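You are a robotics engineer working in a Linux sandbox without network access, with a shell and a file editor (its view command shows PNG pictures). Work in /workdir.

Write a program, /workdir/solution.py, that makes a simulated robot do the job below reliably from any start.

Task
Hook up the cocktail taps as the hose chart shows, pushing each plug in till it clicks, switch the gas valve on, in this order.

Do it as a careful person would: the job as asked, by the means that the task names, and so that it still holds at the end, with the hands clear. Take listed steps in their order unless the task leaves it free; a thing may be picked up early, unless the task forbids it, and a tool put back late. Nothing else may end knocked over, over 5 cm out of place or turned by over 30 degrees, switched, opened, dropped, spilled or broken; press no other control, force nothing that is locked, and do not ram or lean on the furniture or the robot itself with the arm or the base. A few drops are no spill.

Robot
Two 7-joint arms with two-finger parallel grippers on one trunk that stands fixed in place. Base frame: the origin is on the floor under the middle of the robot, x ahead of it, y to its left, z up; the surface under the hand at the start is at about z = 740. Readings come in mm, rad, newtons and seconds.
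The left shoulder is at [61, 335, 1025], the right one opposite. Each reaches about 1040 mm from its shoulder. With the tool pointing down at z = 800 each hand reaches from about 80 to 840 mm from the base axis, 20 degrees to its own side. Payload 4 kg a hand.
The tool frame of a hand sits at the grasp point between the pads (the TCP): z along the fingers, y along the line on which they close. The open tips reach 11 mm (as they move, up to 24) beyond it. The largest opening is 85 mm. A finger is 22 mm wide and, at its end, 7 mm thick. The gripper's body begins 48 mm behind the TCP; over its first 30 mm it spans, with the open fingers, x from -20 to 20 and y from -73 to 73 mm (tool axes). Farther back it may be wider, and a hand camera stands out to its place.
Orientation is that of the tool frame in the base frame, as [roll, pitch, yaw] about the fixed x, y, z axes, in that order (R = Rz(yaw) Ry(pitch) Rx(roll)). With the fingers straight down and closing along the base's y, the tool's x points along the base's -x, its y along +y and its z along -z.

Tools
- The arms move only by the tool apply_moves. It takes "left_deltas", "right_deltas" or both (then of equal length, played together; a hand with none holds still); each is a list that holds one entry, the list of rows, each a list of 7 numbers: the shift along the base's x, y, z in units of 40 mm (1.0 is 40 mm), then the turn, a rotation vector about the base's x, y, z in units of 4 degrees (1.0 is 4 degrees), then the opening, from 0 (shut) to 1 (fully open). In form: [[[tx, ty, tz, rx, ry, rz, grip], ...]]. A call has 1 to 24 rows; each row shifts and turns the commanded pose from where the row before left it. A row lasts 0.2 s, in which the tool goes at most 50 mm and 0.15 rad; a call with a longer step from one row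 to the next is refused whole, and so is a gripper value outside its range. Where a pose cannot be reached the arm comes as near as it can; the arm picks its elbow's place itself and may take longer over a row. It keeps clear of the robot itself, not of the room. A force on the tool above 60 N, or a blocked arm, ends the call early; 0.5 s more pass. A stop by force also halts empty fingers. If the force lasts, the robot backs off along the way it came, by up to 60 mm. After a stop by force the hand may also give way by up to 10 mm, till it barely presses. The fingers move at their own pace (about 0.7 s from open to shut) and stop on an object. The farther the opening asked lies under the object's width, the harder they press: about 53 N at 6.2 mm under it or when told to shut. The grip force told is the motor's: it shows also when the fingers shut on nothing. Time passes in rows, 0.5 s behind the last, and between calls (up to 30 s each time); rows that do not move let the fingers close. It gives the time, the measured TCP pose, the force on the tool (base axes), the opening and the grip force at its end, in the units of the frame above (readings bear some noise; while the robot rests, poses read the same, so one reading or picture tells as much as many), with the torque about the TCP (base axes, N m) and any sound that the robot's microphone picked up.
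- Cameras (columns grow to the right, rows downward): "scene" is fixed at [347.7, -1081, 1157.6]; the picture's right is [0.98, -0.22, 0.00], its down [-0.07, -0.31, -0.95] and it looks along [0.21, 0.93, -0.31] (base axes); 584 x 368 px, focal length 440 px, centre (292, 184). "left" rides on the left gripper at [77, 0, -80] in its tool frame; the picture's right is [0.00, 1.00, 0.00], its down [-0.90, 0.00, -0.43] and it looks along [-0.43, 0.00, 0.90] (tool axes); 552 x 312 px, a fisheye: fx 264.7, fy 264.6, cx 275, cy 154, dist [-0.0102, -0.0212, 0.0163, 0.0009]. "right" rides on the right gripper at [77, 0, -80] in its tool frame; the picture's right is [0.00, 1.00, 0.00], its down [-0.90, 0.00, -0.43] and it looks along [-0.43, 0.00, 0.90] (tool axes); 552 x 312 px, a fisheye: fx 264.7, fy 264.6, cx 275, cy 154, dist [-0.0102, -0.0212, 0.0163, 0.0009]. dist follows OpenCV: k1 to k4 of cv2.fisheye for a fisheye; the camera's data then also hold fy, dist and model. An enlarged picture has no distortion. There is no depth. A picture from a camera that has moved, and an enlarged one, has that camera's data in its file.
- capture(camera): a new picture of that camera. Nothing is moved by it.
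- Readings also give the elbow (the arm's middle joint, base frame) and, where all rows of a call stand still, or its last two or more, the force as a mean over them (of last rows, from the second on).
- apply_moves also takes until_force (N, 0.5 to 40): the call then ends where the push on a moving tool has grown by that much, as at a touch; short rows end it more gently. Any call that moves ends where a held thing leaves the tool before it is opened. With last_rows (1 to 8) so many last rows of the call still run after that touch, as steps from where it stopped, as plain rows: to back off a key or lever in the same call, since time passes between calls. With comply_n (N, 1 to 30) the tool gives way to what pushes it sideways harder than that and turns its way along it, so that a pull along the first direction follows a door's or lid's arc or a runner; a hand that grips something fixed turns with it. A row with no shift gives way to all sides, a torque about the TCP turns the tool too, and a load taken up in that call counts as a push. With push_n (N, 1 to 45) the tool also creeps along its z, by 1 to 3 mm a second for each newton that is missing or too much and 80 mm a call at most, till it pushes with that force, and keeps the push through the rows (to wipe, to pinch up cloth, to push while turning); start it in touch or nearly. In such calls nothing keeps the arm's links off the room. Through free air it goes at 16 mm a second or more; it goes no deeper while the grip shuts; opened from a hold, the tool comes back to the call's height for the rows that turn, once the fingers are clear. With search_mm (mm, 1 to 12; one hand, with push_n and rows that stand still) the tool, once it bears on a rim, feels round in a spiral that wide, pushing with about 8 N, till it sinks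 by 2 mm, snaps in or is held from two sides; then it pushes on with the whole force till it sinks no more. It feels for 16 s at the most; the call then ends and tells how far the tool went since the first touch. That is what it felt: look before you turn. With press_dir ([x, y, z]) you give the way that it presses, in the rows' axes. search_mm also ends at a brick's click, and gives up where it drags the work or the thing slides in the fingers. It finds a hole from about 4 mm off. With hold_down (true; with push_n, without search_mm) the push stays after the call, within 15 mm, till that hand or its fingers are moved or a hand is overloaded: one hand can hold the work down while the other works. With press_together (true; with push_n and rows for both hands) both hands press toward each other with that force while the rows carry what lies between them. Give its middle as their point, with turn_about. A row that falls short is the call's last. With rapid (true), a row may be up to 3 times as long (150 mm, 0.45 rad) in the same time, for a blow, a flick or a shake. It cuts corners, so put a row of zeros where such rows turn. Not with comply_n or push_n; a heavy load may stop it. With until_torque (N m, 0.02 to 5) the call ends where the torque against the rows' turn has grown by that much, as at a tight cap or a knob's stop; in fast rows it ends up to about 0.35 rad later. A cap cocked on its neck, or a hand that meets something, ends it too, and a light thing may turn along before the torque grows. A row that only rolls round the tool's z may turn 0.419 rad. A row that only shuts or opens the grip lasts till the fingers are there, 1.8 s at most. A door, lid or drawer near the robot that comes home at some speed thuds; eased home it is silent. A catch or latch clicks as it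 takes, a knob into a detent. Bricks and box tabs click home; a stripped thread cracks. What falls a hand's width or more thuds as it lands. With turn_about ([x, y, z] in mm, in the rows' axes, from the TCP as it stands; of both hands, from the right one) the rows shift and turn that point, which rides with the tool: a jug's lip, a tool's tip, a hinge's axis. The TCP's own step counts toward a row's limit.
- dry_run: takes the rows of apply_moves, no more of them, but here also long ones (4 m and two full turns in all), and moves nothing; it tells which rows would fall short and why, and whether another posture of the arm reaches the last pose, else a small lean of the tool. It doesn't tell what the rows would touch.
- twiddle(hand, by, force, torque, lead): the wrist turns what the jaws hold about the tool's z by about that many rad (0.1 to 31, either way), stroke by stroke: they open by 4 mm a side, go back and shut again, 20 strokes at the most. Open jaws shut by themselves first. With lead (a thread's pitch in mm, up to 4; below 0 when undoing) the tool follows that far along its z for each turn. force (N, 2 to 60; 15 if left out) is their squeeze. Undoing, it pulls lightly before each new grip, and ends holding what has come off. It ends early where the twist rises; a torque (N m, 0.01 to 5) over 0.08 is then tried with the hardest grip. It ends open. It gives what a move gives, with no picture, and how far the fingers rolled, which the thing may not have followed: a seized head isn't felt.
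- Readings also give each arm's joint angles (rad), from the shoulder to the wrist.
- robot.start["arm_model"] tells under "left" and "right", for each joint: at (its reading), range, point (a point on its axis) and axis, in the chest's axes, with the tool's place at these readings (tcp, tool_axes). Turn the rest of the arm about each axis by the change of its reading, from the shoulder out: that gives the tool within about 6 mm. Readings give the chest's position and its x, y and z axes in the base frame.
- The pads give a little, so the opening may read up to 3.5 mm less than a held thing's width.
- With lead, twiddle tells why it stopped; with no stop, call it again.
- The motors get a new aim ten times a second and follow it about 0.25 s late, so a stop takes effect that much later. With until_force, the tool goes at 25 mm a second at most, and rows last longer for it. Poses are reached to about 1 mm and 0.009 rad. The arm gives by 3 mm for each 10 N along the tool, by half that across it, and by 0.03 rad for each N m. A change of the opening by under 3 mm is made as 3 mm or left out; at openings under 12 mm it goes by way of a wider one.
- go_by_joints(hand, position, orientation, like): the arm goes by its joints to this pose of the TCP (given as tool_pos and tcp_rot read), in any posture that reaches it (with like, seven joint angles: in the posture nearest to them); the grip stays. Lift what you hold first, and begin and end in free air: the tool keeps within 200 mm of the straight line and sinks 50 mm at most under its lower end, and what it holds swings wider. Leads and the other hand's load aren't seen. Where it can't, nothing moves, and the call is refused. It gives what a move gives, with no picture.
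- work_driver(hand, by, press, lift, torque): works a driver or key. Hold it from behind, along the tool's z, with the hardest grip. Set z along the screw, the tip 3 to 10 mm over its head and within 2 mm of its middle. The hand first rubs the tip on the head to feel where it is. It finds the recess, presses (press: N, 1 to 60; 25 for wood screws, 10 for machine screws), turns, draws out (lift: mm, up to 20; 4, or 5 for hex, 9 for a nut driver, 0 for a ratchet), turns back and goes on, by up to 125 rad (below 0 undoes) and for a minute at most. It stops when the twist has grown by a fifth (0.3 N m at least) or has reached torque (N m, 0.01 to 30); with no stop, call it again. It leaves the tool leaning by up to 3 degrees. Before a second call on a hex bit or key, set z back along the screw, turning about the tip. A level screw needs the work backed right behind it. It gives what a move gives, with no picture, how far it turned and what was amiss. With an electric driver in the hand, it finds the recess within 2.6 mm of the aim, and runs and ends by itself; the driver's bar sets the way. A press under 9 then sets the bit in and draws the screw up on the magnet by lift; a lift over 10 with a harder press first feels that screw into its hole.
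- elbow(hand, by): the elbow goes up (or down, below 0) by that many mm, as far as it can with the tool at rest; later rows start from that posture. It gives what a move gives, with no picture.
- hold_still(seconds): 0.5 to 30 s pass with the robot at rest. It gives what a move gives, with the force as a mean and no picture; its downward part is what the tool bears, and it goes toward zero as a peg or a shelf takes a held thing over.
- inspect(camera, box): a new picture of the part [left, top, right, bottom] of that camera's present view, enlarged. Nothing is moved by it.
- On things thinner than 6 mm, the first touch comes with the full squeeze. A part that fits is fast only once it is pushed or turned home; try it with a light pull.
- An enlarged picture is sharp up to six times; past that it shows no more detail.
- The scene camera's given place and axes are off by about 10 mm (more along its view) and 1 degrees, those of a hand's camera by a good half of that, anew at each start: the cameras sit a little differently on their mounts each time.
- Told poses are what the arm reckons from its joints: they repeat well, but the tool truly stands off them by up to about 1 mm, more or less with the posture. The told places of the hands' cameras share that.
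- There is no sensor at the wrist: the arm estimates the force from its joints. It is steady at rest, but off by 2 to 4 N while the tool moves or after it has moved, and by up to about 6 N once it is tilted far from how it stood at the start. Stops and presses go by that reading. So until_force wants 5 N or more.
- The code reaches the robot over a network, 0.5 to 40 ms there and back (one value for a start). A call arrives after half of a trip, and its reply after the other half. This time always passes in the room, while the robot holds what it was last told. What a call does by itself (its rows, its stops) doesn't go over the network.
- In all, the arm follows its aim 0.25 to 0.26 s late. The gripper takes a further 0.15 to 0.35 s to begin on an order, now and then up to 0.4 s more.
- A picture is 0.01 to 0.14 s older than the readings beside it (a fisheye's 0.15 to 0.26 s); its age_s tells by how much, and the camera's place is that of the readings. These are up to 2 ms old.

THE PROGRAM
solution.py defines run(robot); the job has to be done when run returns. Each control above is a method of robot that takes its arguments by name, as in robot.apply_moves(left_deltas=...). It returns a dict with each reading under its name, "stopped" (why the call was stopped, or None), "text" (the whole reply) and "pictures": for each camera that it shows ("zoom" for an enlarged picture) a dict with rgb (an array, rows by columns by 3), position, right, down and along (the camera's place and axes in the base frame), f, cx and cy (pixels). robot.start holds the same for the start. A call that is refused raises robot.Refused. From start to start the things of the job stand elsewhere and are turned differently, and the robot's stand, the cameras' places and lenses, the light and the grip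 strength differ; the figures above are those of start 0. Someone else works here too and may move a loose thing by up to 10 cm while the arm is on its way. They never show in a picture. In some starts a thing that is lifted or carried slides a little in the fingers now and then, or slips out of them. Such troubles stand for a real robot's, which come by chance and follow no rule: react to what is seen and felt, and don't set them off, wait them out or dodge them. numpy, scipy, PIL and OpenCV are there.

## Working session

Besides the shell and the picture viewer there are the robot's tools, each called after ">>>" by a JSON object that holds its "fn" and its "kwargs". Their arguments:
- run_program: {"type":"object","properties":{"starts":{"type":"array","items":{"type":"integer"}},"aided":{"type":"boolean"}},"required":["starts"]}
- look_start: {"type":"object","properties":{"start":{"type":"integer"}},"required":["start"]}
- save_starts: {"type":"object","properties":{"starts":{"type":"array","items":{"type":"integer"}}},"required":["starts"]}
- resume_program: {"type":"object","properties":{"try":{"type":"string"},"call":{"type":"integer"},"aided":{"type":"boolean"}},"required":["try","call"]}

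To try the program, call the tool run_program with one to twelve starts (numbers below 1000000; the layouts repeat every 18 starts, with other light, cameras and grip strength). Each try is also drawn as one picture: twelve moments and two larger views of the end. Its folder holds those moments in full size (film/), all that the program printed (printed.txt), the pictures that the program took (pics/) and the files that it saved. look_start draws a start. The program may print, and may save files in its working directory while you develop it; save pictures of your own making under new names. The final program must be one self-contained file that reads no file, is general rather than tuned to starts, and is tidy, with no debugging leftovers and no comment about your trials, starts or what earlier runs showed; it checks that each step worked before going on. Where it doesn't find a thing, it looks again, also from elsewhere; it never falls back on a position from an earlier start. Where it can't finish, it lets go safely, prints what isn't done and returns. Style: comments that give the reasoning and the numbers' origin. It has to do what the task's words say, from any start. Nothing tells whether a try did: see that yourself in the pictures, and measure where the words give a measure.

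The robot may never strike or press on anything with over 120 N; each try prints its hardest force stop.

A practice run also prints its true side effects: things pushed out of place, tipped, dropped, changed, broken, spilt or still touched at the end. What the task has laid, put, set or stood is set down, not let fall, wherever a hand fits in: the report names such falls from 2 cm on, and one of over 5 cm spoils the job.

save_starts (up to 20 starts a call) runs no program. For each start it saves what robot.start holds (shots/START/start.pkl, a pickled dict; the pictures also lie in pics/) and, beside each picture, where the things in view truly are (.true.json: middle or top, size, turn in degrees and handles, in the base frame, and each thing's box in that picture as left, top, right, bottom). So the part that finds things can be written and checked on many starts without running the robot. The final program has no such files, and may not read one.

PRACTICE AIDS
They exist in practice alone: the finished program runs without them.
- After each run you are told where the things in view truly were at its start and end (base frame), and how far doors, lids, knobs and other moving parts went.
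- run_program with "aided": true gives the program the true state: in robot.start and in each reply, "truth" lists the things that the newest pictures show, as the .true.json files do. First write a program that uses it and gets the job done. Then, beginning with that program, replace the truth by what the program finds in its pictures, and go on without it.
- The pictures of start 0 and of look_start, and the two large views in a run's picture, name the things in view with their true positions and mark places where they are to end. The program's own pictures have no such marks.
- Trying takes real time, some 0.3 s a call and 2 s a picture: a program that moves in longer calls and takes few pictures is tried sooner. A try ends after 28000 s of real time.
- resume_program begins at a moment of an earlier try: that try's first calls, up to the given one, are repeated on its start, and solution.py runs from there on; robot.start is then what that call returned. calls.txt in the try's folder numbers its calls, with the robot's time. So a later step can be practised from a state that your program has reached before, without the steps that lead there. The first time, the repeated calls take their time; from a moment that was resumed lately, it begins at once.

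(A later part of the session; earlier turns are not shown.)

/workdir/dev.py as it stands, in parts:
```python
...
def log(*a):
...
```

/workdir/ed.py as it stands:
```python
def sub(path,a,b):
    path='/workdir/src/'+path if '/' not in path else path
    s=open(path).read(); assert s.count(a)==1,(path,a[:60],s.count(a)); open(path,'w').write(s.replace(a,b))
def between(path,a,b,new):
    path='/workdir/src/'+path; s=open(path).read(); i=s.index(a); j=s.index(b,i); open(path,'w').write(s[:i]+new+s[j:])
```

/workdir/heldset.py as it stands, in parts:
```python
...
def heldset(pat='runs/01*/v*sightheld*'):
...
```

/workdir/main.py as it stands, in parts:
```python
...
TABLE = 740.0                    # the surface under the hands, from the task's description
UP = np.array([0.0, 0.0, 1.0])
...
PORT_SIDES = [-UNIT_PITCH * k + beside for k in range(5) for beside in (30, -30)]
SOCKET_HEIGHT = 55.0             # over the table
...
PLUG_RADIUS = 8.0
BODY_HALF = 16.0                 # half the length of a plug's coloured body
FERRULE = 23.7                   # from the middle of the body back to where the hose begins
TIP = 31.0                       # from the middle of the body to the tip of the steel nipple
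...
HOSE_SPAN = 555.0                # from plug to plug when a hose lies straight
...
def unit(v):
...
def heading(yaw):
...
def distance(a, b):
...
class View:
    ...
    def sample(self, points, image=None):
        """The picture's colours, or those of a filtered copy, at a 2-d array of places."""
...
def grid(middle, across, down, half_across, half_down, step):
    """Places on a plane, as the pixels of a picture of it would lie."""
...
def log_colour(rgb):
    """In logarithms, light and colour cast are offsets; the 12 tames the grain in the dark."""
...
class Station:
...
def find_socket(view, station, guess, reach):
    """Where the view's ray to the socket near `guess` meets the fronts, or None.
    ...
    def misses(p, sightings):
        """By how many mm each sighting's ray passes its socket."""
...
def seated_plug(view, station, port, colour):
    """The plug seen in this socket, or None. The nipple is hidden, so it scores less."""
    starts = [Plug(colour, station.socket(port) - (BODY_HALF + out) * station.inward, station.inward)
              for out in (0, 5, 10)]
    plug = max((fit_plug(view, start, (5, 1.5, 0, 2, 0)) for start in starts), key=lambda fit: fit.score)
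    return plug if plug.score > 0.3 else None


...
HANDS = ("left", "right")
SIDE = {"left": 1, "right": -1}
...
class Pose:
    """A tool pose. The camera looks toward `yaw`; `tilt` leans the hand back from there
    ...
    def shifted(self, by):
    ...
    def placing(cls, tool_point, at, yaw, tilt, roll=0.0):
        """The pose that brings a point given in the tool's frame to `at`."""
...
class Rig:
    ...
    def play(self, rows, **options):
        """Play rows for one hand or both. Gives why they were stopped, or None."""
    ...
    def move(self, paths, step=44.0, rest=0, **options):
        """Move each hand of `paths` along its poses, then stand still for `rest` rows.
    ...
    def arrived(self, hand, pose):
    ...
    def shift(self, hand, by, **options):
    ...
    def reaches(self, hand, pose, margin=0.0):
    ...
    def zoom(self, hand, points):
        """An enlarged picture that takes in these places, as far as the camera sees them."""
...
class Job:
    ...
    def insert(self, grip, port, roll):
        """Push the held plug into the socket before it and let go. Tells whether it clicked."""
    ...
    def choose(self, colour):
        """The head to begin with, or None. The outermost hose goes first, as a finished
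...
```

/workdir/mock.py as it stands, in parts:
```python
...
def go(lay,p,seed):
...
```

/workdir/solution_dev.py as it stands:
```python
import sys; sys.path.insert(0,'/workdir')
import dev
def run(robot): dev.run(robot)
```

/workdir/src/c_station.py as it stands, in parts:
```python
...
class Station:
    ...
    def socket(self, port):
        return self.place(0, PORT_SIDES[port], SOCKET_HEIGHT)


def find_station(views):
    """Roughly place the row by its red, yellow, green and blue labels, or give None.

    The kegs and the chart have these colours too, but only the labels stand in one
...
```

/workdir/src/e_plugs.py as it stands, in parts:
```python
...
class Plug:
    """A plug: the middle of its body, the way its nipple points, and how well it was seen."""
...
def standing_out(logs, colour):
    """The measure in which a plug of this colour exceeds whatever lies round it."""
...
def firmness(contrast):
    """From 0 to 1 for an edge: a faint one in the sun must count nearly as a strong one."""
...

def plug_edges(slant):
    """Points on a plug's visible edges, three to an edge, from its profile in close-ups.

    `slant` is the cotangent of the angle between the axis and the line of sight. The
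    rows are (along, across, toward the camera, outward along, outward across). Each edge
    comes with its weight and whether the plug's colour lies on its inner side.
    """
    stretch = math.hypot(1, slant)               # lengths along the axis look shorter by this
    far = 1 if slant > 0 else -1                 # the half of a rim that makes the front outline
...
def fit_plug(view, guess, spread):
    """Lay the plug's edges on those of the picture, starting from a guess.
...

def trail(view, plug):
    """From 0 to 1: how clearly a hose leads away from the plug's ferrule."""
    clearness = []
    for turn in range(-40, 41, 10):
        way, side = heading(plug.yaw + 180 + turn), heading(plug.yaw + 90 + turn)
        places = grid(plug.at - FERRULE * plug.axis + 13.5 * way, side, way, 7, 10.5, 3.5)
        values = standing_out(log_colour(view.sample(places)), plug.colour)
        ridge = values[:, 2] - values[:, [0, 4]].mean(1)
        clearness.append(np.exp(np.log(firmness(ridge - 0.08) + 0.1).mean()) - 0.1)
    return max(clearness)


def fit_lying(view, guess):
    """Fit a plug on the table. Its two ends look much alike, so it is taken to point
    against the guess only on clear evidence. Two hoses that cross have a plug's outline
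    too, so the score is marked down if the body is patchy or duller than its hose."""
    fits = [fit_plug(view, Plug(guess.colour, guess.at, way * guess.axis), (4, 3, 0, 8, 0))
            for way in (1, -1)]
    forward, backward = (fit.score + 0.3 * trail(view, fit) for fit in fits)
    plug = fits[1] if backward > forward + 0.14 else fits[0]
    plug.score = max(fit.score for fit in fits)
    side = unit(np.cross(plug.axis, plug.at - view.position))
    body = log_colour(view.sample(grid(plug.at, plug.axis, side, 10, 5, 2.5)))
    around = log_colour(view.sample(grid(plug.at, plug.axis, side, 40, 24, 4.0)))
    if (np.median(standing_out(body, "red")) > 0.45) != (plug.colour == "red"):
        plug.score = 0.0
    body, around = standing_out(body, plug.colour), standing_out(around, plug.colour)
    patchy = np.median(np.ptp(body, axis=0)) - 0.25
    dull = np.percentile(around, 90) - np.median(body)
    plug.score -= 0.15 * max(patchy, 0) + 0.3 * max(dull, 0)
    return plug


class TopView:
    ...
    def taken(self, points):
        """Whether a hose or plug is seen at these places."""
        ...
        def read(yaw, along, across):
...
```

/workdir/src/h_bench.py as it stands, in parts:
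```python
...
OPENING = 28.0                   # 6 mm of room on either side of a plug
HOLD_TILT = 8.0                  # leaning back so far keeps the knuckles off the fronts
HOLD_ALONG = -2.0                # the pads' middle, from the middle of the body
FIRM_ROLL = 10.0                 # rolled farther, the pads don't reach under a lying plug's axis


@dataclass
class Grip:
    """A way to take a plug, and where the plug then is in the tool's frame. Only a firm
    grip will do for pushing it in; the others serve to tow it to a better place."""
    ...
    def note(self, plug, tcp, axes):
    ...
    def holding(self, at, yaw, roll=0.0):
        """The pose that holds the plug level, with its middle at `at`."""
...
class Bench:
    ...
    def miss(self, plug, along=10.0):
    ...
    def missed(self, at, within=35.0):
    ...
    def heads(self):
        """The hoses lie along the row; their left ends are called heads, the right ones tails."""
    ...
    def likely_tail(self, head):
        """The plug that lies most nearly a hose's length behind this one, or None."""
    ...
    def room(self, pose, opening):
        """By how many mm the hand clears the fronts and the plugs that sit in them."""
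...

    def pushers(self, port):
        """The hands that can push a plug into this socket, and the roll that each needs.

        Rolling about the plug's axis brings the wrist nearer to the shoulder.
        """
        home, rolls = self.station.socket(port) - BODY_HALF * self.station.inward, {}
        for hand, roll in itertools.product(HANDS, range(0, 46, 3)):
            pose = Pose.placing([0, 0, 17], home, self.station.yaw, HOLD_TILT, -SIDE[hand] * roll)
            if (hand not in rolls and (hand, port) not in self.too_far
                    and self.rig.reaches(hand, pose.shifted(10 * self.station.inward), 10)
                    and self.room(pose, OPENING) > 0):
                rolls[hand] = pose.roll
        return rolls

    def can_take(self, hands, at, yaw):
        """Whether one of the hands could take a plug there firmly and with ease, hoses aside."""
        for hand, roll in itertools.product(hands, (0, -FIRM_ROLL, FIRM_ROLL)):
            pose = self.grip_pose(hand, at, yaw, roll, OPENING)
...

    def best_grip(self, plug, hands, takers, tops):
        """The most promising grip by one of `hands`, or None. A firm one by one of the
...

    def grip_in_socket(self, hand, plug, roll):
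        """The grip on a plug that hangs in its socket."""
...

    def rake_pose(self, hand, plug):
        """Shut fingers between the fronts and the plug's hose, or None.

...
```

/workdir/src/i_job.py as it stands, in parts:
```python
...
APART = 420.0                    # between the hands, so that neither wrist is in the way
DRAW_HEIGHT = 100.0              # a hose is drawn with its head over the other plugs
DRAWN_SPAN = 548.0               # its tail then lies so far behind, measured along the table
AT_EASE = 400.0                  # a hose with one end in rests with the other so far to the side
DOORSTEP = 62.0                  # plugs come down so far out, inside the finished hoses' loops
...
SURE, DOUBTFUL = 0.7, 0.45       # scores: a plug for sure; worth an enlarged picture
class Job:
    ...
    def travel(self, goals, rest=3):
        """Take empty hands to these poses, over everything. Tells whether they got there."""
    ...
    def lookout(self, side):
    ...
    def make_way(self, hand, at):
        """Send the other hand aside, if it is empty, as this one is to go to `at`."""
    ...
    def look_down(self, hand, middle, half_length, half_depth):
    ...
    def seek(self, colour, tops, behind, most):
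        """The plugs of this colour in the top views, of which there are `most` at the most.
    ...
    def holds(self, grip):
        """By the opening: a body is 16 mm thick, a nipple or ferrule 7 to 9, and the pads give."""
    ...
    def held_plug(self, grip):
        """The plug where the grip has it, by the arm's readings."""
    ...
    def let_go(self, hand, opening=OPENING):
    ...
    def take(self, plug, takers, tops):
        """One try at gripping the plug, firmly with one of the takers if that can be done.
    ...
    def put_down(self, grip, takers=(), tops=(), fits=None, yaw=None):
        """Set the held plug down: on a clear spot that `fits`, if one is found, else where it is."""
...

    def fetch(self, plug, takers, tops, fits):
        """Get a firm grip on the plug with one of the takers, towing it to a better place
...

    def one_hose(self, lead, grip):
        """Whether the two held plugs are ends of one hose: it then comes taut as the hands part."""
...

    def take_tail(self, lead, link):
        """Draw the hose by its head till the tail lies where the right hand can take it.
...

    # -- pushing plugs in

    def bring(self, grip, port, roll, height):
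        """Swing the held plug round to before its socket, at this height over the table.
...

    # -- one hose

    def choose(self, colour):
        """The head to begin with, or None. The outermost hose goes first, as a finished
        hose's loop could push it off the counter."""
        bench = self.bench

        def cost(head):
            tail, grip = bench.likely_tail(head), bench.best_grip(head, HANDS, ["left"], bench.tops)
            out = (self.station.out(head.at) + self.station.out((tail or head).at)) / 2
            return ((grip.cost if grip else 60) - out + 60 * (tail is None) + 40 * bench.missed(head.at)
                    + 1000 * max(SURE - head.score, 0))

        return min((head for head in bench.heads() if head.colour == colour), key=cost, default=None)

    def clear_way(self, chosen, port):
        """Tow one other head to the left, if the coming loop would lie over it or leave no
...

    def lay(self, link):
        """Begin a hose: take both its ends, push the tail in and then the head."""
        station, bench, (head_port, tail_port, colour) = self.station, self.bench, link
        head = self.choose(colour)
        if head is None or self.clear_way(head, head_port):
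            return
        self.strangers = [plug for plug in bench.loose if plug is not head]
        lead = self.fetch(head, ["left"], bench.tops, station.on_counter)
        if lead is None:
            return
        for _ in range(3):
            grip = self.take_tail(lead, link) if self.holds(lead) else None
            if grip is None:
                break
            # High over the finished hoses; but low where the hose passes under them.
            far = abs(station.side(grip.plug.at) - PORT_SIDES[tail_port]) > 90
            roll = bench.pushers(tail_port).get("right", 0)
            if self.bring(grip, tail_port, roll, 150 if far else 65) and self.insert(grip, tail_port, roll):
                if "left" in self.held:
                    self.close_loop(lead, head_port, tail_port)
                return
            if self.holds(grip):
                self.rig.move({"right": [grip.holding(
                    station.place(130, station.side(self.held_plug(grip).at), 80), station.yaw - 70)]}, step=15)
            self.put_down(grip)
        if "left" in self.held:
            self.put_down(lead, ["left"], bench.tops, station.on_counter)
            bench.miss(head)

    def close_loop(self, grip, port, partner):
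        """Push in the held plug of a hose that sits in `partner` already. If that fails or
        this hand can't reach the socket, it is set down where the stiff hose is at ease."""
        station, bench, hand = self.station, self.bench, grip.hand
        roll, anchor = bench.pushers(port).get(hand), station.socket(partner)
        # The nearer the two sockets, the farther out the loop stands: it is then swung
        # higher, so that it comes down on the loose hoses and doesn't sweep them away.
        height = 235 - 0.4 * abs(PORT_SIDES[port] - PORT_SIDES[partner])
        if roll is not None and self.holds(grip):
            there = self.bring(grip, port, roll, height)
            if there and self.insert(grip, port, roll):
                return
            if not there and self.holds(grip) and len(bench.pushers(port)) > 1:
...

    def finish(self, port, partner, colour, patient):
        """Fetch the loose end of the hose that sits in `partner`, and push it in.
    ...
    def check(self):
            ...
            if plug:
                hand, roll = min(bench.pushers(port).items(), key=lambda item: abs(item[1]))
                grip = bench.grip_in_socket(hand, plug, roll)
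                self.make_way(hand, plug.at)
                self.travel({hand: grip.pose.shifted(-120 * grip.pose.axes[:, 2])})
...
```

>>> {"fn": "resume_program", "kwargs": {"try": "012_start0", "call": 114}}

```text
start 0: the program ran to its end; ended at 247 s after 4 calls; force stops 0; side effects: none; picture: runs/015_start0/film.png
truly, at the start (base frame, mm): red hose middle [481.0, -24.0, 744.0]; red plug middle [451.0, 252.0, 748.0], turned 5.0 degrees; red plug middle [510.0, -300.0, 748.0], turned 6.0 degrees; red hose middle [425.0, -66.0, 744.0]; red plug middle [390.0, 209.0, 748.0], turned 5.0 degrees; red plug middle [497.0, -333.0, 748.0], turned -159.0 degrees; white hose middle [531.0, -102.0, 744.0]; white plug middle [476.0, 170.0, 748.0], turned 11.0 degrees; white plug middle [585.0, -374.0, 748.0], turned 3.0 degrees; white hose middle [434.0, -263.0, 745.0]; white plug middle [447.0, 13.0, 748.0], turned -11.0 degrees; white plug middle [455.0, -539.0, 748.0], turned -171.0 degrees; white hose middle [361.0, -153.0, 744.0]; white plug middle [358.0, 125.0, 748.0], turned 0.0 degrees; white plug middle [364.0, -430.0, 748.0], turned -16.0 degrees; gas valve middle [656.0, 190.0, 876.0], turned to 0.0 degrees (shut 0.0, open 90.0)
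truly, at the end (base frame, mm): red hose middle [481.0, -24.0, 744.0]; red plug middle [451.0, 252.0, 748.0], turned 6.0 degrees; red plug middle [510.0, -300.0, 748.0], turned 6.0 degrees; red hose middle [428.0, -65.0, 744.0]; red plug middle [390.0, 209.0, 748.0], turned 5.0 degrees; red plug middle [497.0, -333.0, 748.0], turned -159.0 degrees; white hose middle [531.0, -102.0, 744.0]; white plug middle [476.0, 170.0, 748.0], turned 11.0 degrees; white plug middle [585.0, -374.0, 748.0], turned 3.0 degrees; white hose middle [464.0, -403.0, 772.0]; white plug middle [608.0, -350.0, 795.0], turned -90.0 degrees; white plug middle [608.0, -460.0, 795.0], turned -93.0 degrees; white hose middle [490.0, -352.0, 768.0]; white plug middle [608.0, -180.0, 795.0], turned -89.0 degrees; white plug middle [608.0, -520.0, 795.0], turned 97.0 degrees; gas valve middle [656.0, 190.0, 876.0], turned to 0.0 degrees (shut 0.0, open 90.0)
truly, parts that move: gas valve turns from 0 (shut) to 90 (open) degrees: 0 at the start, 0 to 0 on the way, 0 at the end
15 241.9 [591.1, -338.1, 808.4] [-14.2, 2.4, 1.0] [0.08, 0.17, -0.12] [-2.412, 0.096, -3.065] 
25 244.0 [596.8, -338.3, 809.2] [-23.0, 1.1, 1.1] [0.13, 0.07, -0.09] [-2.43, 0.077, -3.079] heard: snap
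rest 245.5 [596.8, -338.3, 809.2] [-23.1, 1.1, 1.2] [0.13, 0.08, -0.1] [-2.43, 0.077, -3.079] 
open 247.1 [596.7, -338.4, 809.2] [-1.0, -1.9, 0.3] [0.09, -0.1, -0.05] [-2.43, 0.077, -3.077]
```

```bash
cd /workdir && cp -r src src012 && cp solution_dev.py solution.py && cat > /tmp/e1.py <<'EOF'
import sys; sys.path.insert(0,'/workdir')
from ed import *
between('e_plugs.py','def plug_edges(slant):','def trail(view, plug):','''ANY, COLOURED, LIGHTER = range(3)        # how an edge's inner side differs from its outer one


def open_edges(slant):
    """Points on the edges of a plug in plain view, three to an edge, from close-ups of it.

    `slant` is the cotangent of the angle between the axis and the line of sight. A point
    is (along, across, toward the camera, outward along, outward across). Each edge comes
    with its weight and its kind of contrast.
    """
    stretch = math.hypot(1, slant)               # lengths along the axis look shorter by this
    far = 1 if slant > 0 else -1                 # the half of a rim that makes the front outline

    def flank(first, last, radius, side):
        return [(a, side * radius, 0, 0, side) for a in np.linspace(first, last, 3)]

    def rim(along, radius, acrosses, half, outward):
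        return [(along, b, half * math.sqrt(radius ** 2 - b ** 2), outward * stretch, 0.5 * b / radius)
                for b in acrosses]

    middle = (-1.8, 0, 1.8)
    edges = [(rim(TIP, 2.0, (-1, 0, 1), far, 1), 1.0, ANY),
             (rim(15.1, 7.5 if slant > 0 else 3.3, middle, 1, 1), 1.0, ANY),
             (rim(-BODY_HALF, 5.2, middle, 1, -1), 1.0, ANY),            # body to ferrule
             (rim(-FERRULE, 3.3, middle, 1, -1), 1.0, ANY)]              # ferrule to hose
    for side in (-1, 1):
        edges += [(flank(a, a + 6.5, PLUG_RADIUS, side), 1.0, COLOURED) for a in (-12.0, -2.5, 7.0)]
        edges += [(rim(15.3, 7.6, side * np.array([4.8, 5.6, 6.4]), far, 1), 1.5, COLOURED),
                  (rim(-14.5, 7.6, side * np.array([5.9, 6.4, 6.9]), -far, -1), 1.0, COLOURED),
                  (flank(min(18 + 8 * max(slant, 0), 27), 28.5, 3.3, side), 0.7, ANY),
                  (flank(-21, -23.5, 4.5, side), 0.3, ANY)]
    return edges


def held_edges(slant):
    """The same for a plug between the fingers. Its flanks lie in deep shadow there, but
    its rings show, and their widths tell how far off they are."""
    edges = [([(a, 3.3 * side, 0, 0, side) for a in (26, 27.5, 29)], 0.5, ANY) for side in (-1, 1)]
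    for along, radius, arc, count, weight, kind, way in (
            (-FERRULE, 3.8, 60, 1, 1.0, LIGHTER, 1), (-15.8, 4.5, 60, 1, 1.0, LIGHTER, -1),
            (-14.2, 7.9, 120, 5, 1.0, LIGHTER, 1), (15.25, 7.6, 80, 3, 1.5, COLOURED, 1),
            (TIP, 2.0, 50, 1, 1.0, ANY, 1)):
        angles = np.radians(np.linspace(-arc, arc, 3 * count))
        sin, cos = np.sin(angles), np.cos(angles)
        points = np.c_[along + 0 * sin, radius * sin, radius * cos, way * math.hypot(1, slant) * cos, way * sin]
        edges += [(three, weight, kind) for three in points.reshape(count, 3, 5)]
    return edges


def fit_edges(view, guess, left, model, spread, widths, starts):
    """Lay a model's edges on those of the picture, from blunt to sharp by `widths`.

    Changes to the guess are told along it, to the `left` and up in mm, then as yaw and
    pitch in degrees. The search sets out from the best of the changes in `starts`, and
    `spread` tells how large they may be expected to be; 0 keeps a value. The score is
    about 0.75 for a clear plug.
    """
    spread = np.array(spread, float)
    frame = np.array([guess.axis, left, np.cross(guess.axis, left)])
    line = guess.at - view.position
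    slant = line @ guess.axis / np.linalg.norm(np.cross(line, guess.axis))
    rows, weights, kinds = map(np.array, zip(*model(slant)))
    outward = np.pad(rows[..., 3:], ((0, 0), (0, 0), (0, 1)))
    pixel = np.linalg.norm(line) / view.focal[0]
    logs = log_colour(view.rgb)
    free = spread > 0

    def place(changes):
        axes = guess.axis + np.tan(np.radians(changes[:, 3:])) @ frame[1:]
        return guess.at + changes[:, :3] @ frame, axes / np.linalg.norm(axes, axis=1, keepdims=True)

    def scores(changes, image, width):
        middles, axes = place(changes)
        sides = np.cross(axes, middles - view.position)
        sides /= np.linalg.norm(sides, axis=1, keepdims=True)
        own = np.stack([rows[..., :3] + way * width * outward for way in (-1, 1)]).reshape(-1, 3)
        points = middles[:, None] + own @ np.stack([axes, sides, np.cross(axes, sides)], 1)
        inner, outer = view.sample(points, image).reshape(len(changes), 2, -1, 3, 3).swapaxes(0, 1)
        step = inner - outer
        contrast = np.choose(kinds[:, None], [np.abs(step).max(-1), standing_out(step, guess.colour), step[..., 0]])
        # A geometric mean, so that a few strong edges can't make up for missing ones.
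        return np.exp(np.log(firmness(contrast).mean(-1) + 0.15) @ weights / weights.sum()) - 0.15

    def best(changes, count, image, width):
        merit = scores(changes, image, width) - 0.01 * ((changes[:, free] / spread[free]) ** 2).sum(1)
        return changes[np.argsort(-merit, kind="stable")[:count]]

    def climb(change, image, width):
        for size in (0.6 * width, 0.25 * width):
            for _ in range(12):
                before, change = change, best(change + moves * size, 1, image, width)[0]
                if (change == before).all():
                    break
        return change

    moves = np.zeros((3 ** free.sum(), 5))
    moves[:, free] = list(itertools.product((0, -1, 1), repeat=free.sum()))
    moves *= [1, 1, 1, 2.5, 5]
    if free[2]:                                  # the picture changes least along the line of sight
        moves[:, :3] = moves[:, :3] @ np.array([[1, 0, 0], [0, 1, 0], 4 * frame @ unit(line)])
    changes = np.array(starts, float)
    for width, count in zip(np.maximum(widths, 1.3 * pixel), (24, 8, 4, 2)):
        image = cv2.GaussianBlur(logs, (0, 0), 0.45 * width / pixel)
        changes = np.array([climb(change, image, width) for change in best(changes, count, image, width)])
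    changes = best(changes, 1, image, width)
    middles, axes = place(changes)
    return Plug(guess.colour, middles[0], axes[0], scores(changes, image, width)[0])


def fit_level(view, guess, along, across, yaw, starts=(0,)):
    """Fit a level plug in plain view at a known height; `starts` are shifts along it."""
    return fit_edges(view, guess, heading(guess.yaw + 90), open_edges, (along, across, 0, yaw, 0),
                     (2.0, 1.2, 0.7, 0.5), [(start, 0, 0, 0, 0) for start in starts])


def fit_held(view, guess):
    """Fit the plug in the fingers. It may have slid or turned between the pads, and it
    sits deeper if it lay on another hose when it was taken."""
    starts = itertools.product(range(-9, 10), (-0.8, 0, 0.8), range(-4, 15, 2), [0], range(-21, 22, 3))
    return fit_edges(view, guess, view.tool_axes[:, 1], held_edges, (6.5, 2, 5, 2.5, 10),
                     (0.8, 0.45, 0.25), list(starts))


''')
sub('e_plugs.py','''    fits = [fit_plug(view, Plug(guess.colour, guess.at, way * guess.axis), (4, 3, 0, 8, 0))
            for way in (1, -1)]
''','''    fits = [fit_level(view, Plug(guess.colour, guess.at, way * guess.axis), 4, 3, 8) for way in (1, -1)]
''')
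sub('e_plugs.py','''    starts = [Plug(colour, station.socket(port) - (BODY_HALF + out) * station.inward, station.inward)
              for out in (0, 5, 10)]
    plug = max((fit_plug(view, start, (5, 1.5, 0, 2, 0)) for start in starts), key=lambda fit: fit.score)
''','''    home = Plug(colour, station.home(port), station.inward)
    plug = fit_level(view, home, 10, 1.5, 2, starts=(0, -5, -10))
''')
sub('c_station.py','''        return self.place(0, PORT_SIDES[port], SOCKET_HEIGHT)
''','''        return self.place(0, PORT_SIDES[port], SOCKET_HEIGHT)

    def home(self, port):
        """Where the middle of a plug is when it has clicked in."""
        return self.place(BODY_HALF, PORT_SIDES[port], SOCKET_HEIGHT)
''')
EOF
python3 /tmp/e1.py && ./build.sh && sed -i 's/rows,_,_=plug_edges(\(.*\)); side/rows=np.array([e[0] for e in open_edges(\1)],float); side/' tl.py && cat > theld.py <<'EOF'
from heldset import *
import sys
H=heldset(*sys.argv[1:])
def prior(v,colour):
    t=np.radians(8); return Plug(colour,v.tcp+v.tool_axes@np.array([-2.5,0,18.2]),v.tool_axes@np.array([-np.cos(t),0,np.sin(t)]))
from multiprocessing import Pool
def one(k):
    f,v,p,t=H[k]; q=fit_held(v,prior(v,p.colour)); e=(q.at+31*q.axis)-(p.at+31*p.axis); return [e[0],e[1],e[2],q.pitch-p.pitch,q.score]
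R=np.array(Pool(4).map(one,range(len(H))))
for k in range(len(H)):
    if np.abs(R[k,1:3]).max()>2.2 or abs(R[k,3])>4 or R[k,4]<.53: print(H[k][0][5:21],H[k][2].colour[0],R[k].round(2))
print(len(H),np.median(np.abs(R),0).round(2),np.median(R,0).round(2),R[:,4].min())
EOF
time ./py theld.py
```

```text
Traceback (most recent call last):
  File "/tmp/e1.py", line 131, in <module>
    sub('e_plugs.py','''    starts = [Plug(colour, station.socket(port) - (BODY_HALF + out) * station.inward, station.inward)
    ~~~^^^^^^^^^^^^^^^^^^^^^^^^^^^^^^^^^^^^^^^^^^^^^^^^^^^^^^^^^^^^^^^^^^^^^^^^^^^^^^^^^^^^^^^^^^^^^^^^^^^^^^^^^^^^^^^^^^^^^^
  File "/workdir/ed.py", line 3, in sub
    s=open(path).read(); assert s.count(a)==1,(path,a[:60],s.count(a)); open(path,'w').write(s.replace(a,b))
                                ^^^^^^^^^^^^^
AssertionError: ('/workdir/src/e_plugs.py', '    starts = [Plug(colour, station.socket(port) - (BODY_HALF', 0)
python3.13: can't open file '/workdir/theld.py': [Errno 2] No such file or directory

real	0m0.029s
user	0m0.016s
sys	0m0.012s
```

```bash
cd /workdir && cp src012/e_plugs.py src/e_plugs.py && python3 - <<'EOF'
s=open('/tmp/e1.py').read().replace("sub('e_plugs.py','''    starts = [Plug(colour, station.socket","sub('f_checks.py','''    starts = [Plug(colour, station.socket")
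exec(s)
EOF
./build.sh; sed -i 's/rows,_,_=plug_edges(\(.*\)); side/rows=np.array([e[0] for e in open_edges(\1)],float); side/' tl.py; cat > theld.py <<'EOF'
from heldset import *
import sys
H=heldset(*sys.argv[1:])
def prior(v,colour):
    t=np.radians(8); return Plug(colour,v.tcp+v.tool_axes@np.array([-2.5,0,18.2]),v.tool_axes@np.array([-np.cos(t),0,np.sin(t)]))
from multiprocessing import Pool
def one(k):
    f,v,p,t=H[k]; q=fit_held(v,prior(v,p.colour)); e=(q.at+31*q.axis)-(p.at+31*p.axis); return [e[0],e[1],e[2],q.pitch-p.pitch,q.score]
R=np.array(Pool(4).map(one,range(len(H))))
for k in range(len(H)):
    if np.abs(R[k,1:3]).max()>2.2 or abs(R[k,3])>4 or R[k,4]<.53: print(H[k][0][5:21],H[k][2].colour[0],R[k].round(2))
print(len(H),np.median(np.abs(R),0).round(2),np.median(R,0).round(2),R[:,4].min())
EOF
time ./py theld.py
```

```text
010_start9/v176_ r [ 3.69 -0.62 -2.7   2.64  0.5 ]
012_start14/v034 w [-2.57 -0.09  3.89  2.12  0.58]
83 [0.6  0.38 0.41 0.92 0.66] [-0.36  0.14  0.32  0.92  0.66] 0.49659192493521853
real	0m29.895s
user	0m55.009s
sys	0m2.596s
```

```bash
cd /workdir && cat > /tmp/e2.py <<'EOF'
import sys; sys.path.insert(0,'/workdir')
from ed import *
# ---- bench
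between('h_bench.py','    def pushers(self, port):','    def can_take(','''    def grip_in_socket(self, hand, plug, roll=0.0):
        """The grip on a plug that hangs in its socket."""
        at = plug.at + HOLD_ALONG * plug.axis
        return Grip(hand, plug, Pose.placing([0, 0, 17], at, self.station.yaw, HOLD_TILT, roll))

    def push_roll(self, grip, port, spare=3):
        """The least roll with which the grip can push its plug home, or None. Rolling
        about the plug's axis brings the wrist nearer to the shoulder."""
        for roll in -SIDE[grip.hand] * np.arange(0, 49, 3):
            pose = grip.holding(self.station.home(port), self.station.yaw, roll)
            if self.rig.reaches(grip.hand, pose, spare + 0.3 * abs(roll)) and self.room(pose, OPENING) > -3:
                return roll
        return None

    def pushers(self, port):
        """The hands that can serve this socket, with reach to spare for a plug that has slid."""
        plug = Plug("", self.station.home(port), self.station.inward)
        return [hand for hand in HANDS if (hand, port) not in self.too_far
                and self.push_roll(self.grip_in_socket(hand, plug), port, 10) is not None]

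''')
between('h_bench.py','    def grip_in_socket(self, hand, plug, roll):','    def rake_pose(','')
s=open('/workdir/src/h_bench.py').read().rstrip('\n')+'''

    # -- hanging a hose up and laying it down

    def hanging(self, lead, over):
        """The pose that lets a hose hang by its head over this place. So high up, the hand
        has to lean toward the robot for its wrist to stay within reach."""
        at = np.array([over[0], over[1], TABLE + HANG_HEIGHT])
        poses = [lead.holding(at, self.station.yaw + 90, roll) for roll in range(-30, -56, -5)]
        return next((pose for pose in poses if self.rig.reaches("left", pose, 25)), poses[-1])

    def drawing(self, lead, tail):
        """The pose in which the hose lies stretched to the left from a tail at this place."""
        at = tail + DRAWN_SPAN * self.station.left + (DRAW_HEIGHT - PLUG_RADIUS) * UP
        return lead.holding(at, self.station.yaw + 90)

    def landing(self, lead, top):
        """The clearest place for the hanging tail in the strip that both arms can serve."""
        station, rig = self.station, self.rig
        middle = station.place(195, station.side(LANDING), PLUG_RADIUS)
        spots = grid(middle, station.left, station.inward, 80, 95, 8).reshape(-1, 3)
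        patch = grid([0, 0], [1, 0], [0, 1], 60, 44, 4).reshape(-1, 2)
        weights = np.exp(-((patch / [45, 26]) ** 2).sum(1))      # it lands within about 15 mm
        crowd = top.taken(spots[:, None] + patch @ [station.left, station.inward]) @ weights / weights.sum()
        cost = (2000 * crowd + distance(spots, middle - 30 * station.left) / 3
                + [60 * self.missed(spot, 45) for spot in spots])
        return next((spot for spot in spots[np.argsort(cost)]
                     if all(self.can_take(["right"], spot, station.yaw - 90 + turn) for turn in (-12, 12))
                     and rig.reaches("left", self.hanging(lead, spot + 50 * station.left), 10)
                     and rig.reaches("left", self.drawing(lead, spot), 10)), middle)


'''
open('/workdir/src/h_bench.py','w').write(s)
sub('h_bench.py','''FIRM_ROLL = 10.0                 # rolled farther, the pads don't reach under a lying plug's axis
''','''FIRM_ROLL = 10.0                 # rolled farther, the pads don't reach under a lying plug's axis
DRAW_HEIGHT = 100.0              # a hose is drawn with its head over the other plugs
DRAWN_SPAN = 548.0               # its tail then lies so far behind, measured along the table
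HANG_HEIGHT = 585.0              # a hose hangs 530 down from a level head, and 110 behind it
LANDING = np.array([450.0, 120.0, TABLE])        # both the high left hand and the low right get here
''')
# ---- job
sub('i_job.py','''DRAW_HEIGHT = 100.0              # a hose is drawn with its head over the other plugs
DRAWN_SPAN = 548.0               # its tail then lies so far behind, measured along the table
''','')
between('i_job.py','    def fetch(self','    def one_hose(','''    def fetch(self, plug, takers, tops, fits, yaw=None):
        """Get a firm grip on the plug with one of the takers, towing it to a better place
        that `fits` if need be. Gives the grip, or None if it has to be looked for anew."""
        for _ in range(3):
            grip = self.take(plug, takers, tops)
            if grip is None or grip.firm:
                return grip
            self.put_down(grip, takers, tops, fits, yaw)
        return None

    # -- getting a hose out of the heap, and finding its other end

    def pull(self, lead, goal):
        """Take the held head to this pose; tells whether it is there. This goes by feel, as
        the tail may catch in a finished hose; it is then given slack and pulled harder."""
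        for force in (12, 16, 20):
            way = goal.at - self.rig.at("left")
            there = self.rig.move({"left": [goal]}, step=20, until_force=force)
            if there or not self.holds(lead):
                break
            self.rig.shift("left", -40 * unit(way), step=20)
        return there and self.holds(lead)

    def hang(self, lead):
        """Lift the hose by its head till it hangs free, so that whatever lay on it slides off.

        A rising hose leaves the table within 300 mm of its head. So it is first drawn so
        far past the finished hoses, and then slips out from under them without lifting them.
        """
        station, head = self.station, self.held_plug(lead)
        side = max([0] + [PORT_SIDES[port] + 320 for port in self.bench.seated])
        out = np.clip(station.out(head.at), 140, 220)
        drawn = station.place(out, max(side, station.side(head.at)), DRAW_HEIGHT)
        return all(self.pull(lead, goal) for goal in (
            self.rig.pose("left").shifted((drawn - head.at) * UP), lead.holding(drawn, station.yaw + 90),
            self.bench.hanging(lead, station.place(out, side, 0))))

    def lay_down(self, lead):
        """Lay the hanging hose on top of the others, with its tail in a clear place.

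        Once the tip has touched, the head goes as much to the left as down, so the tail
        topples the right way and stays. Gives that place.
        """
        rig, station, bench = self.rig, self.station, self.bench
        side = station.side(LANDING)
        self.travel({"right": self.lookout(min(side - 150, station.side(rig.at("left")) - APART))})
        spot = bench.landing(lead, self.look_down("right", station.place(180, side, 0), 150, 180))
        over = bench.hanging(lead, spot + 50 * station.left)
        self.make_way("left", over.at)
        rig.move({"left": [over]}, step=15, rest=6)          # slowly, and the swing dies down
        rig.move({"left": [over.shifted(25 * station.left - 65 * UP), bench.drawing(lead, spot)]}, step=22)
        return spot

    def watch_tail(self, lead, spot):
        """The plug that lies a hose's length behind the held head, or None; and the top view."""
        station, head, side = self.station, self.held_plug(lead), self.station.side(spot)
        self.travel({"right": self.lookout(side - 40)})
        top = self.look_down("right", station.place(180, side, 0), 130, 180)
        tails = [plug for plug in self.seek(head.colour, [top], head.at, 2)
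                 if plug.axis @ head.axis < 0 and -90 < distance(plug.at, head.at) - HOSE_SPAN < 30]
        return min(tails, default=None, key=lambda plug: (
            distance(plug.at, spot) - 200 * plug.score + 40 * self.bench.missed(plug.at))), top

''')
between('i_job.py','    def take_tail(self','    # -- pushing plugs in','''    def take_tail(self, lead):
        """Get the held hose's other end into the right hand. Gives that grip, or None."""
        if not self.hang(lead):
            return None
        spot = self.lay_down(lead)
        tail, top = self.watch_tail(lead, spot)
        if tail and self.holds(lead):
            head = self.held_plug(lead)
            grip = self.fetch(tail, ["right"], [top], lambda spots: distance(spots, head.at) < HOSE_SPAN - 5)
            if grip and self.one_hose(lead, grip):
                return grip
            if grip:
                self.put_down(grip)
        self.bench.misses.append(spot)
        return None

''')
between('i_job.py','    def bring(self','    # -- one hose','''    def bring(self, grip, port, height):
        """Swing the held plug round to before its socket, at this height over the table.
        If the left hand holds the hose's head, it goes along so that the hose stays slack."""
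        rig, station, hand = self.rig, self.station, grip.hand
        held, start, goal = self.held_plug(grip), rig.pose(hand), PORT_SIDES[port]
        side, out, roll = station.side(held.at), station.out(held.at), self.bench.push_roll(grip, port)
        if roll is None:
            return False
        paths = {hand: [
            start.shifted((TABLE + height - held.at[2]) * UP),
            grip.holding(station.place(max((out + DOORSTEP) / 2, 100), (side + goal) / 2, height),
                         (start.yaw + station.yaw) / 2, roll / 2),
            *(grip.holding(station.place(DOORSTEP, goal, up), station.yaw, roll)
              for up in (height, SOCKET_HEIGHT))]}
        if hand == "right" and "left" in self.held:
            lead = self.held["left"]
            sides = (side + HOSE_SPAN - 50, (side + goal) / 2 + AT_EASE + 60, goal + AT_EASE)
            outs = (station.out(self.held_plug(lead).at), 200, 200)
            paths["left"] = [lead.holding(station.place(out, side, height), station.yaw + 90)
                             for out, side in zip(outs, sides)]
        self.make_way(hand, station.place(0, -SIDE[hand] * max(-SIDE[hand] * side, -SIDE[hand] * goal), 0))
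        rig.move(paths, step=22)
        if len(paths) > 1 and not self.holds(self.held["left"]):
            self.let_go("left")                      # the head has slipped out; the tail goes on alone
            return self.holds(grip) and self.bring(grip, port, height)
        return rig.arrived(hand, paths[hand][-1]) and self.holds(grip)

    def sight_held(self, grip, socket):
        """Measure how the plug really sits in the fingers; gives where the socket is seen."""
        guess, across = self.held_plug(grip), self.rig.axes(grip.hand)[:, 1]
        view = self.rig.zoom(grip.hand, grid(guess.at + 15 * guess.axis, guess.axis, across, 50, 25, 25))
        plug = fit_held(view, guess)
        if plug.score > DOUBTFUL:
            grip.note(plug, view.tcp, view.tool_axes)
        seen = find_socket(view, self.station, socket, 4)
        return socket if seen is None else seen

    def push_home(self, hand):
        """From 2 mm before the socket, push ever harder till the latch clicks; tells whether
        it has. If the tip stays on the rim, the hand first feels round for the hole."""
        rig, inward, still = self.rig, self.station.inward, {hand: [[0.0] * 6] * 8}
        start, clicks = rig.at(hand), rig.clicks
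        rig.shift(hand, 45 * inward, step=3, until_force=12)
        if rig.clicks == clicks and (rig.at(hand) - start) @ inward < 5:
            rig.play(still, push_n=15, search_mm=5, press_dir=inward.tolist())
        for force in (25, 35, 45):
            if rig.clicks > clicks or (rig.at(hand) - start) @ inward < 5:
                break
            # An outstretched arm pushes askew, which would jam the plug, unless it gives way.
            rig.play(still, push_n=force, comply_n=3, press_dir=inward.tolist())
        return rig.clicks > clicks

    def insert(self, grip, port):
        """Push the held plug into the socket before it and let go. Tells whether it clicked."""
        rig, station, hand = self.rig, self.station, grip.hand

        def aim(socket, gap, **options):
            roll = self.bench.push_roll(grip, port)  # None: it has slid so that the hand would strike
            return roll is not None and rig.move(
                {hand: [grip.holding(socket - (gap + TIP) * station.inward, station.yaw, roll)]}, **options)

        for _ in range(3):
            if not (aim(station.socket(port), 14, step=15, rest=3) and self.holds(grip)):
                break
            seen = self.sight_held(grip, station.socket(port))
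            if not aim(seen, 8, step=6):
                break
            aim(seen, 2, step=6, until_force=10)
            if self.push_home(hand):
                self.let_go(hand)
                self.bench.seated[port] = grip.plug.colour
                return True
            rig.shift(hand, -30 * station.inward, step=5)
        return False

''')
between('i_job.py','    def choose(self','    def clear_way(','''    def choose(self, colour):
        """The plug to begin with, or None. The outermost hose goes first, as a finished
        hose's loop could push it off the counter. A plug that points right is the last resort."""
        bench = self.bench

        def cost(head):
            tail, grip = bench.likely_tail(head), bench.best_grip(head, HANDS, ["left"], bench.tops)
            out = (self.station.out(head.at) + self.station.out((tail or head).at)) / 2
            return ((grip.cost if grip else 60) - out + 60 * (tail is None) + 40 * bench.missed(head.at)
                    + 1000 * max(SURE - head.score, 0) + 500 * (head not in bench.heads()))

        return min((plug for plug in bench.loose if plug.colour == colour), key=cost, default=None)

''')
between('i_job.py','    def lay(self, link):','    def finish(self','''    def lay(self, link):
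        """Begin a hose: take both its ends, push the tail in and then the head."""
        station, bench, (head_port, tail_port, colour) = self.station, self.bench, link
        head = self.choose(colour)
        if head is None or self.clear_way(head, head_port):
            return
        self.strangers = [plug for plug in bench.loose if plug is not head]
        lead = self.fetch(head, ["left"], bench.tops, station.on_counter, station.yaw + 90)
        if lead is None:
            return
        for _ in range(3):
            grip = self.take_tail(lead) if self.holds(lead) else None
            if grip is None:
                continue
            if self.bring(grip, tail_port, CARRY) and self.insert(grip, tail_port):
                if "left" in self.held:
                    self.close_loop(lead, head_port, tail_port)
                return
            if self.holds(grip):
                self.rig.move({"right": [grip.holding(
                    station.place(130, station.side(self.held_plug(grip).at), 80), station.yaw - 70)]}, step=15)
            self.put_down(grip)
        if "left" in self.held:
            self.put_down(lead, ["left"], bench.tops, station.on_counter)
            bench.miss(head)

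    def close_loop(self, grip, port, partner):
        """Push in the held plug of a hose that sits in `partner` already. If that fails or
        this hand can't reach the socket, it is set down where the stiff hose is at ease."""
        station, bench, hand = self.station, self.bench, grip.hand
        anchor = station.socket(partner)
        # The nearer the two sockets, the farther out the loop stands: it is then swung
        # higher, so that it comes down on the loose hoses and doesn't sweep them away.
        height = 235 - 0.4 * abs(PORT_SIDES[port] - PORT_SIDES[partner])
        if hand in bench.pushers(port) and self.holds(grip):
            there = self.bring(grip, port, height)
            if there and self.insert(grip, port):
                return
            if not there and self.holds(grip) and len(bench.pushers(port)) > 1:
                bench.too_far.add((hand, port))
            if self.holds(grip):
                self.rig.shift(hand, (TABLE + height - self.held_plug(grip).at[2]) * UP, step=15)
        way = math.copysign(1, partner - port)
        self.put_down(grip, bench.pushers(port), bench.tops, lambda spots: (
            np.abs(distance(spots, anchor) - AT_EASE - 30) < 35) & (way * (spots - anchor) @ station.left > 0),
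            station.yaw + 80 * way)

''')
sub('i_job.py','''                hand, roll = min(bench.pushers(port).items(), key=lambda item: abs(item[1]))
                grip = bench.grip_in_socket(hand, plug, roll)
''','''                rolls = {hand: bench.push_roll(bench.grip_in_socket(hand, plug), port) or 0
                         for hand in bench.pushers(port)}
                hand = min(rolls, key=lambda hand: abs(rolls[hand]))
                grip = bench.grip_in_socket(hand, plug, rolls[hand])
''')
sub('i_job.py','self.insert(grip, port, roll):\n                    self.close_loop','self.insert(grip, port):\n                    self.close_loop')
sub('i_job.py','''AT_EASE = 400.0 ''','''CARRY = 190.0                    # a hose held at both ends sags by less than this
AT_EASE = 400.0 ''')
EOF
python3 /tmp/e2.py && ./build.sh && cat mock.py
```

```text
"""Kinematic stand-in for the robot, to exercise the control flow offline."""
import sys, random, traceback, main, dev
from tl import *
class Refused(Exception): pass
class Mock:
    Refused=Refused
    def __init__(s,lay,p,seed):
        s.p=p; s.rnd=random.Random(seed); s.start=L(f'shots/{lay}/start.pkl'); T=starttruth(lay); s.st=truestation(T)
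        P=true_plugs(T); s.plugs=[]
        for q in P:
            side=s.st.side(q['c']); yaw=q['yaw'] if q['yaw'] is not None else (90 if side>-340 else -90)
            s.plugs.append(Plug(q['colour'],q['c']-2.5*heading(yaw),heading(yaw),.8))
        s.mate={}; s.seat={}
        for c in('red','white'):
            H=[q for q in s.plugs if q.colour==c and q.axis[1]>0]; Tl=[q for q in s.plugs if q.colour==c and q.axis[1]<0]
            for i,j in zip(*linear_sum_assignment([[abs(distance(a.at,b.at)-545) for b in Tl] for a in H])): s.mate[H[i]]=Tl[j]; s.mate[Tl[j]]=H[i]
        s.at={h:s.st.place(223,LOOKOUT_SIDES[h],370) for h in HANDS}; s.R={h:DOWN.copy() for h in HANDS}; s.gap={h:85. for h in HANDS}; s.hold={}; s.t=0; s.near=1e9
    def reply(s,stopped=None,text=''):
        r=dict(s.start); r.update(stopped=stopped,text=text,time_s=s.t)
        for h in HANDS: r.update({h+'_tool_pos':s.at[h].copy(),h+'_tcp_rot':Rotation.from_matrix(s.R[h]).as_euler('xyz'),h+'_finger_gap':s.gap[h],h+'_joint angles':[0,1,-1,1,-2,-1,0]})
        return r
    def drop(s,h):
        q=s.hold.pop(h)[0]
        if q not in s.seat: q.at=np.array([*q.at[:2],748.]); q.axis=heading(q.yaw)
    def apply_moves(s,until_force=None,**k):
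        rows={h:k[h+'_deltas'][0] for h in HANDS if h+'_deltas' in k}; n={len(r) for r in rows.values()}; assert len(n)==1; n=n.pop(); assert 1<=n<=24; s.t+=.5; text=''
        for i in range(n):
            dt=.2
            for h,r in rows.items():
                d=np.array(r[i][:3])*40; w=np.radians(r[i][3:6])*4; g=r[i][6]*85
                assert np.linalg.norm(d)<=50 and np.linalg.norm(w)<=.15,(d,w)
                if until_force: dt=max(dt,np.linalg.norm(d)/25)
                if h in s.hold and g>0: s.drop(h)
                if g==0 and s.gap[h]>17:
                    s.gap[h]=0.; tip=s.at[h]+17*s.R[h][:,2]
                    for q in s.plugs:
                        a=(tip-q.at)@q.axis
                        if abs(a)<36 and np.linalg.norm(np.cross(tip-q.at,q.axis))<7 and s.rnd.random()>s.p:
                            s.hold[h]=(q,(q.at-s.at[h])@s.R[h],q.axis@s.R[h]); s.gap[h]=15.5 if abs(a)<16 else 8.; s.seat.pop(q,None); break
                elif g>0: s.gap[h]=g
                s.at[h]=s.at[h]+d; s.R[h]=Rotation.from_rotvec(w).as_matrix()@s.R[h]
                assert s.at[h][2]>755,s.at[h]
                if h in s.hold:
                    q,m,a=s.hold[h]; q.at=s.at[h]+s.R[h]@m; q.axis=s.R[h]@a; o=s.mate[q]; D=distance(q.at,o.at)
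                    if s.rnd.random()<s.p/60 and q not in s.seat: s.drop(h); s.gap[h]=0.; return s.reply('left the tool','stopped: held thing left the tool')
                    fixed=o in s.seat or any(x[0] is o for x in s.hold.values())
                    if D>(563 if fixed else 556):
                        if not fixed: o.at=q.at+unit(o.at-q.at)*556; o.at[2]=748; o.axis=heading(Plug('',0,unit(o.at-q.at)).yaw)
                        elif until_force and d@(q.at-o.at)>0: return s.reply('touch')
                        elif D>580: print('OVERSTRETCH',D)
                    if s.st.out(q.at)<16.5 and d@s.st.inward>0:
                        port=[p for p in range(10) if distance(s.st.socket(p)-16*s.st.inward,q.at)<4]
                        if port and s.rnd.random()>s.p: s.seat[q]=port[0]; text='heard: snap'
                        s.at[h]=s.at[h]-d
                        return s.reply('touch',text)
            s.t+=dt; D=distance(s.at['left'],s.at['right']); s.near=min(s.near,D)
            if D<330 and dev.LOG and not dev.LOG.closed and i==n-1: dev.log('NEAR',round(D),*map(dev.fmt,s.at.values()))
        return s.reply(None,text)
    def capture(s,**k): pass
    inspect=hold_still=elbow=dry_run=capture
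    def go_by_joints(s,**k): return s.reply()
def go(lay,p,seed):
    global M
    M=Mock(lay,p,seed); dev.S['calls']=0
    r=M; main.run(r) if len(eval(sys.argv[1]))>1 else dev.run(r)
    ok=len(M.seat)==10 and all((min(M.seat[q],M.seat[M.mate[q]]),max(M.seat[q],M.seat[M.mate[q]]),q.colour) in LINKS for q in M.seat)
    print(lay,'ok' if ok else 'FAIL',round(M.t),'near',round(M.near))
LINKS=[(0,2,'red'),(1,4,'red'),(3,6,'white'),(5,9,'white'),(7,8,'white')]
class V0:
    def __init__(s,h): s.hand=h; s.tcp=M.at[h]; s.tool_axes=M.R[h]; s.picture={'rgb':np.zeros((2,2,3),np.uint8)}
class T0(TopView):
    def __init__(s,view,mid,hl,hd,st): s.view,s.mid,s.hl,s.hd=view,mid,hl,hd
    def taken(s,pts): return np.zeros(pts.shape[:-1],bool)
    def plugs(s,c,most,behind): return [Plug(c,q.at.copy(),q.axis.copy(),M.rnd.choice([.8,.8,.65])) for q in M.plugs if q.colour==c and q.at[2]<760 and abs(q.at[1]-s.mid[1])<s.hl and abs(q.at[0]-s.mid[0])<s.hd and M.rnd.random()>M.p]
def fu(s): s.station=M.st; s.rig.reading=M.reply()
def rl(s): s.links=LINKS
Job.find_units=fu; Job.read_links=rl; Job.calibrate=lambda s:None; Rig.zoom=lambda s,h,p:V0(h); main.TopView=T0
main.fit_lying=lambda v,g:Plug(g.colour,g.at,g.axis,.72 if any(distance(q.at,g.at)<5 for q in M.plugs) else .3)
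main.fit_plug=lambda v,g,s:Plug(g.colour,g.at,g.axis,.7); main.find_socket=lambda *a:None
main.seated_plug=lambda v,st,port,c:Plug(c,st.socket(port)-(16 if M.rnd.random()>M.p/4 else 21)*st.inward,st.inward,.6)
def fh(v,st): M.v=getattr(M,'v',-90)+90; return st.place(*HANDLE_PLACE),M.v
main.find_handle=fh
def rake(s,h,plug,f=Job.rake):
    f(s,h,plug)
    if s.bench.rake_pose(h,plug):
        for q in M.plugs:
            if distance(q.at,plug.at)<10: q.at=q.at-55*M.st.inward
Job.rake=rake
import os; os.makedirs('/tmp/mk',exist_ok=True)
if not os.path.exists('/tmp/mk/shots'): os.symlink('/workdir/shots','/tmp/mk/shots')
os.chdir('/tmp/mk')
for lay in eval(sys.argv[1]): go(lay,float(sys.argv[2]),lay+(int(sys.argv[3]) if len(sys.argv)>3 else 0))
```

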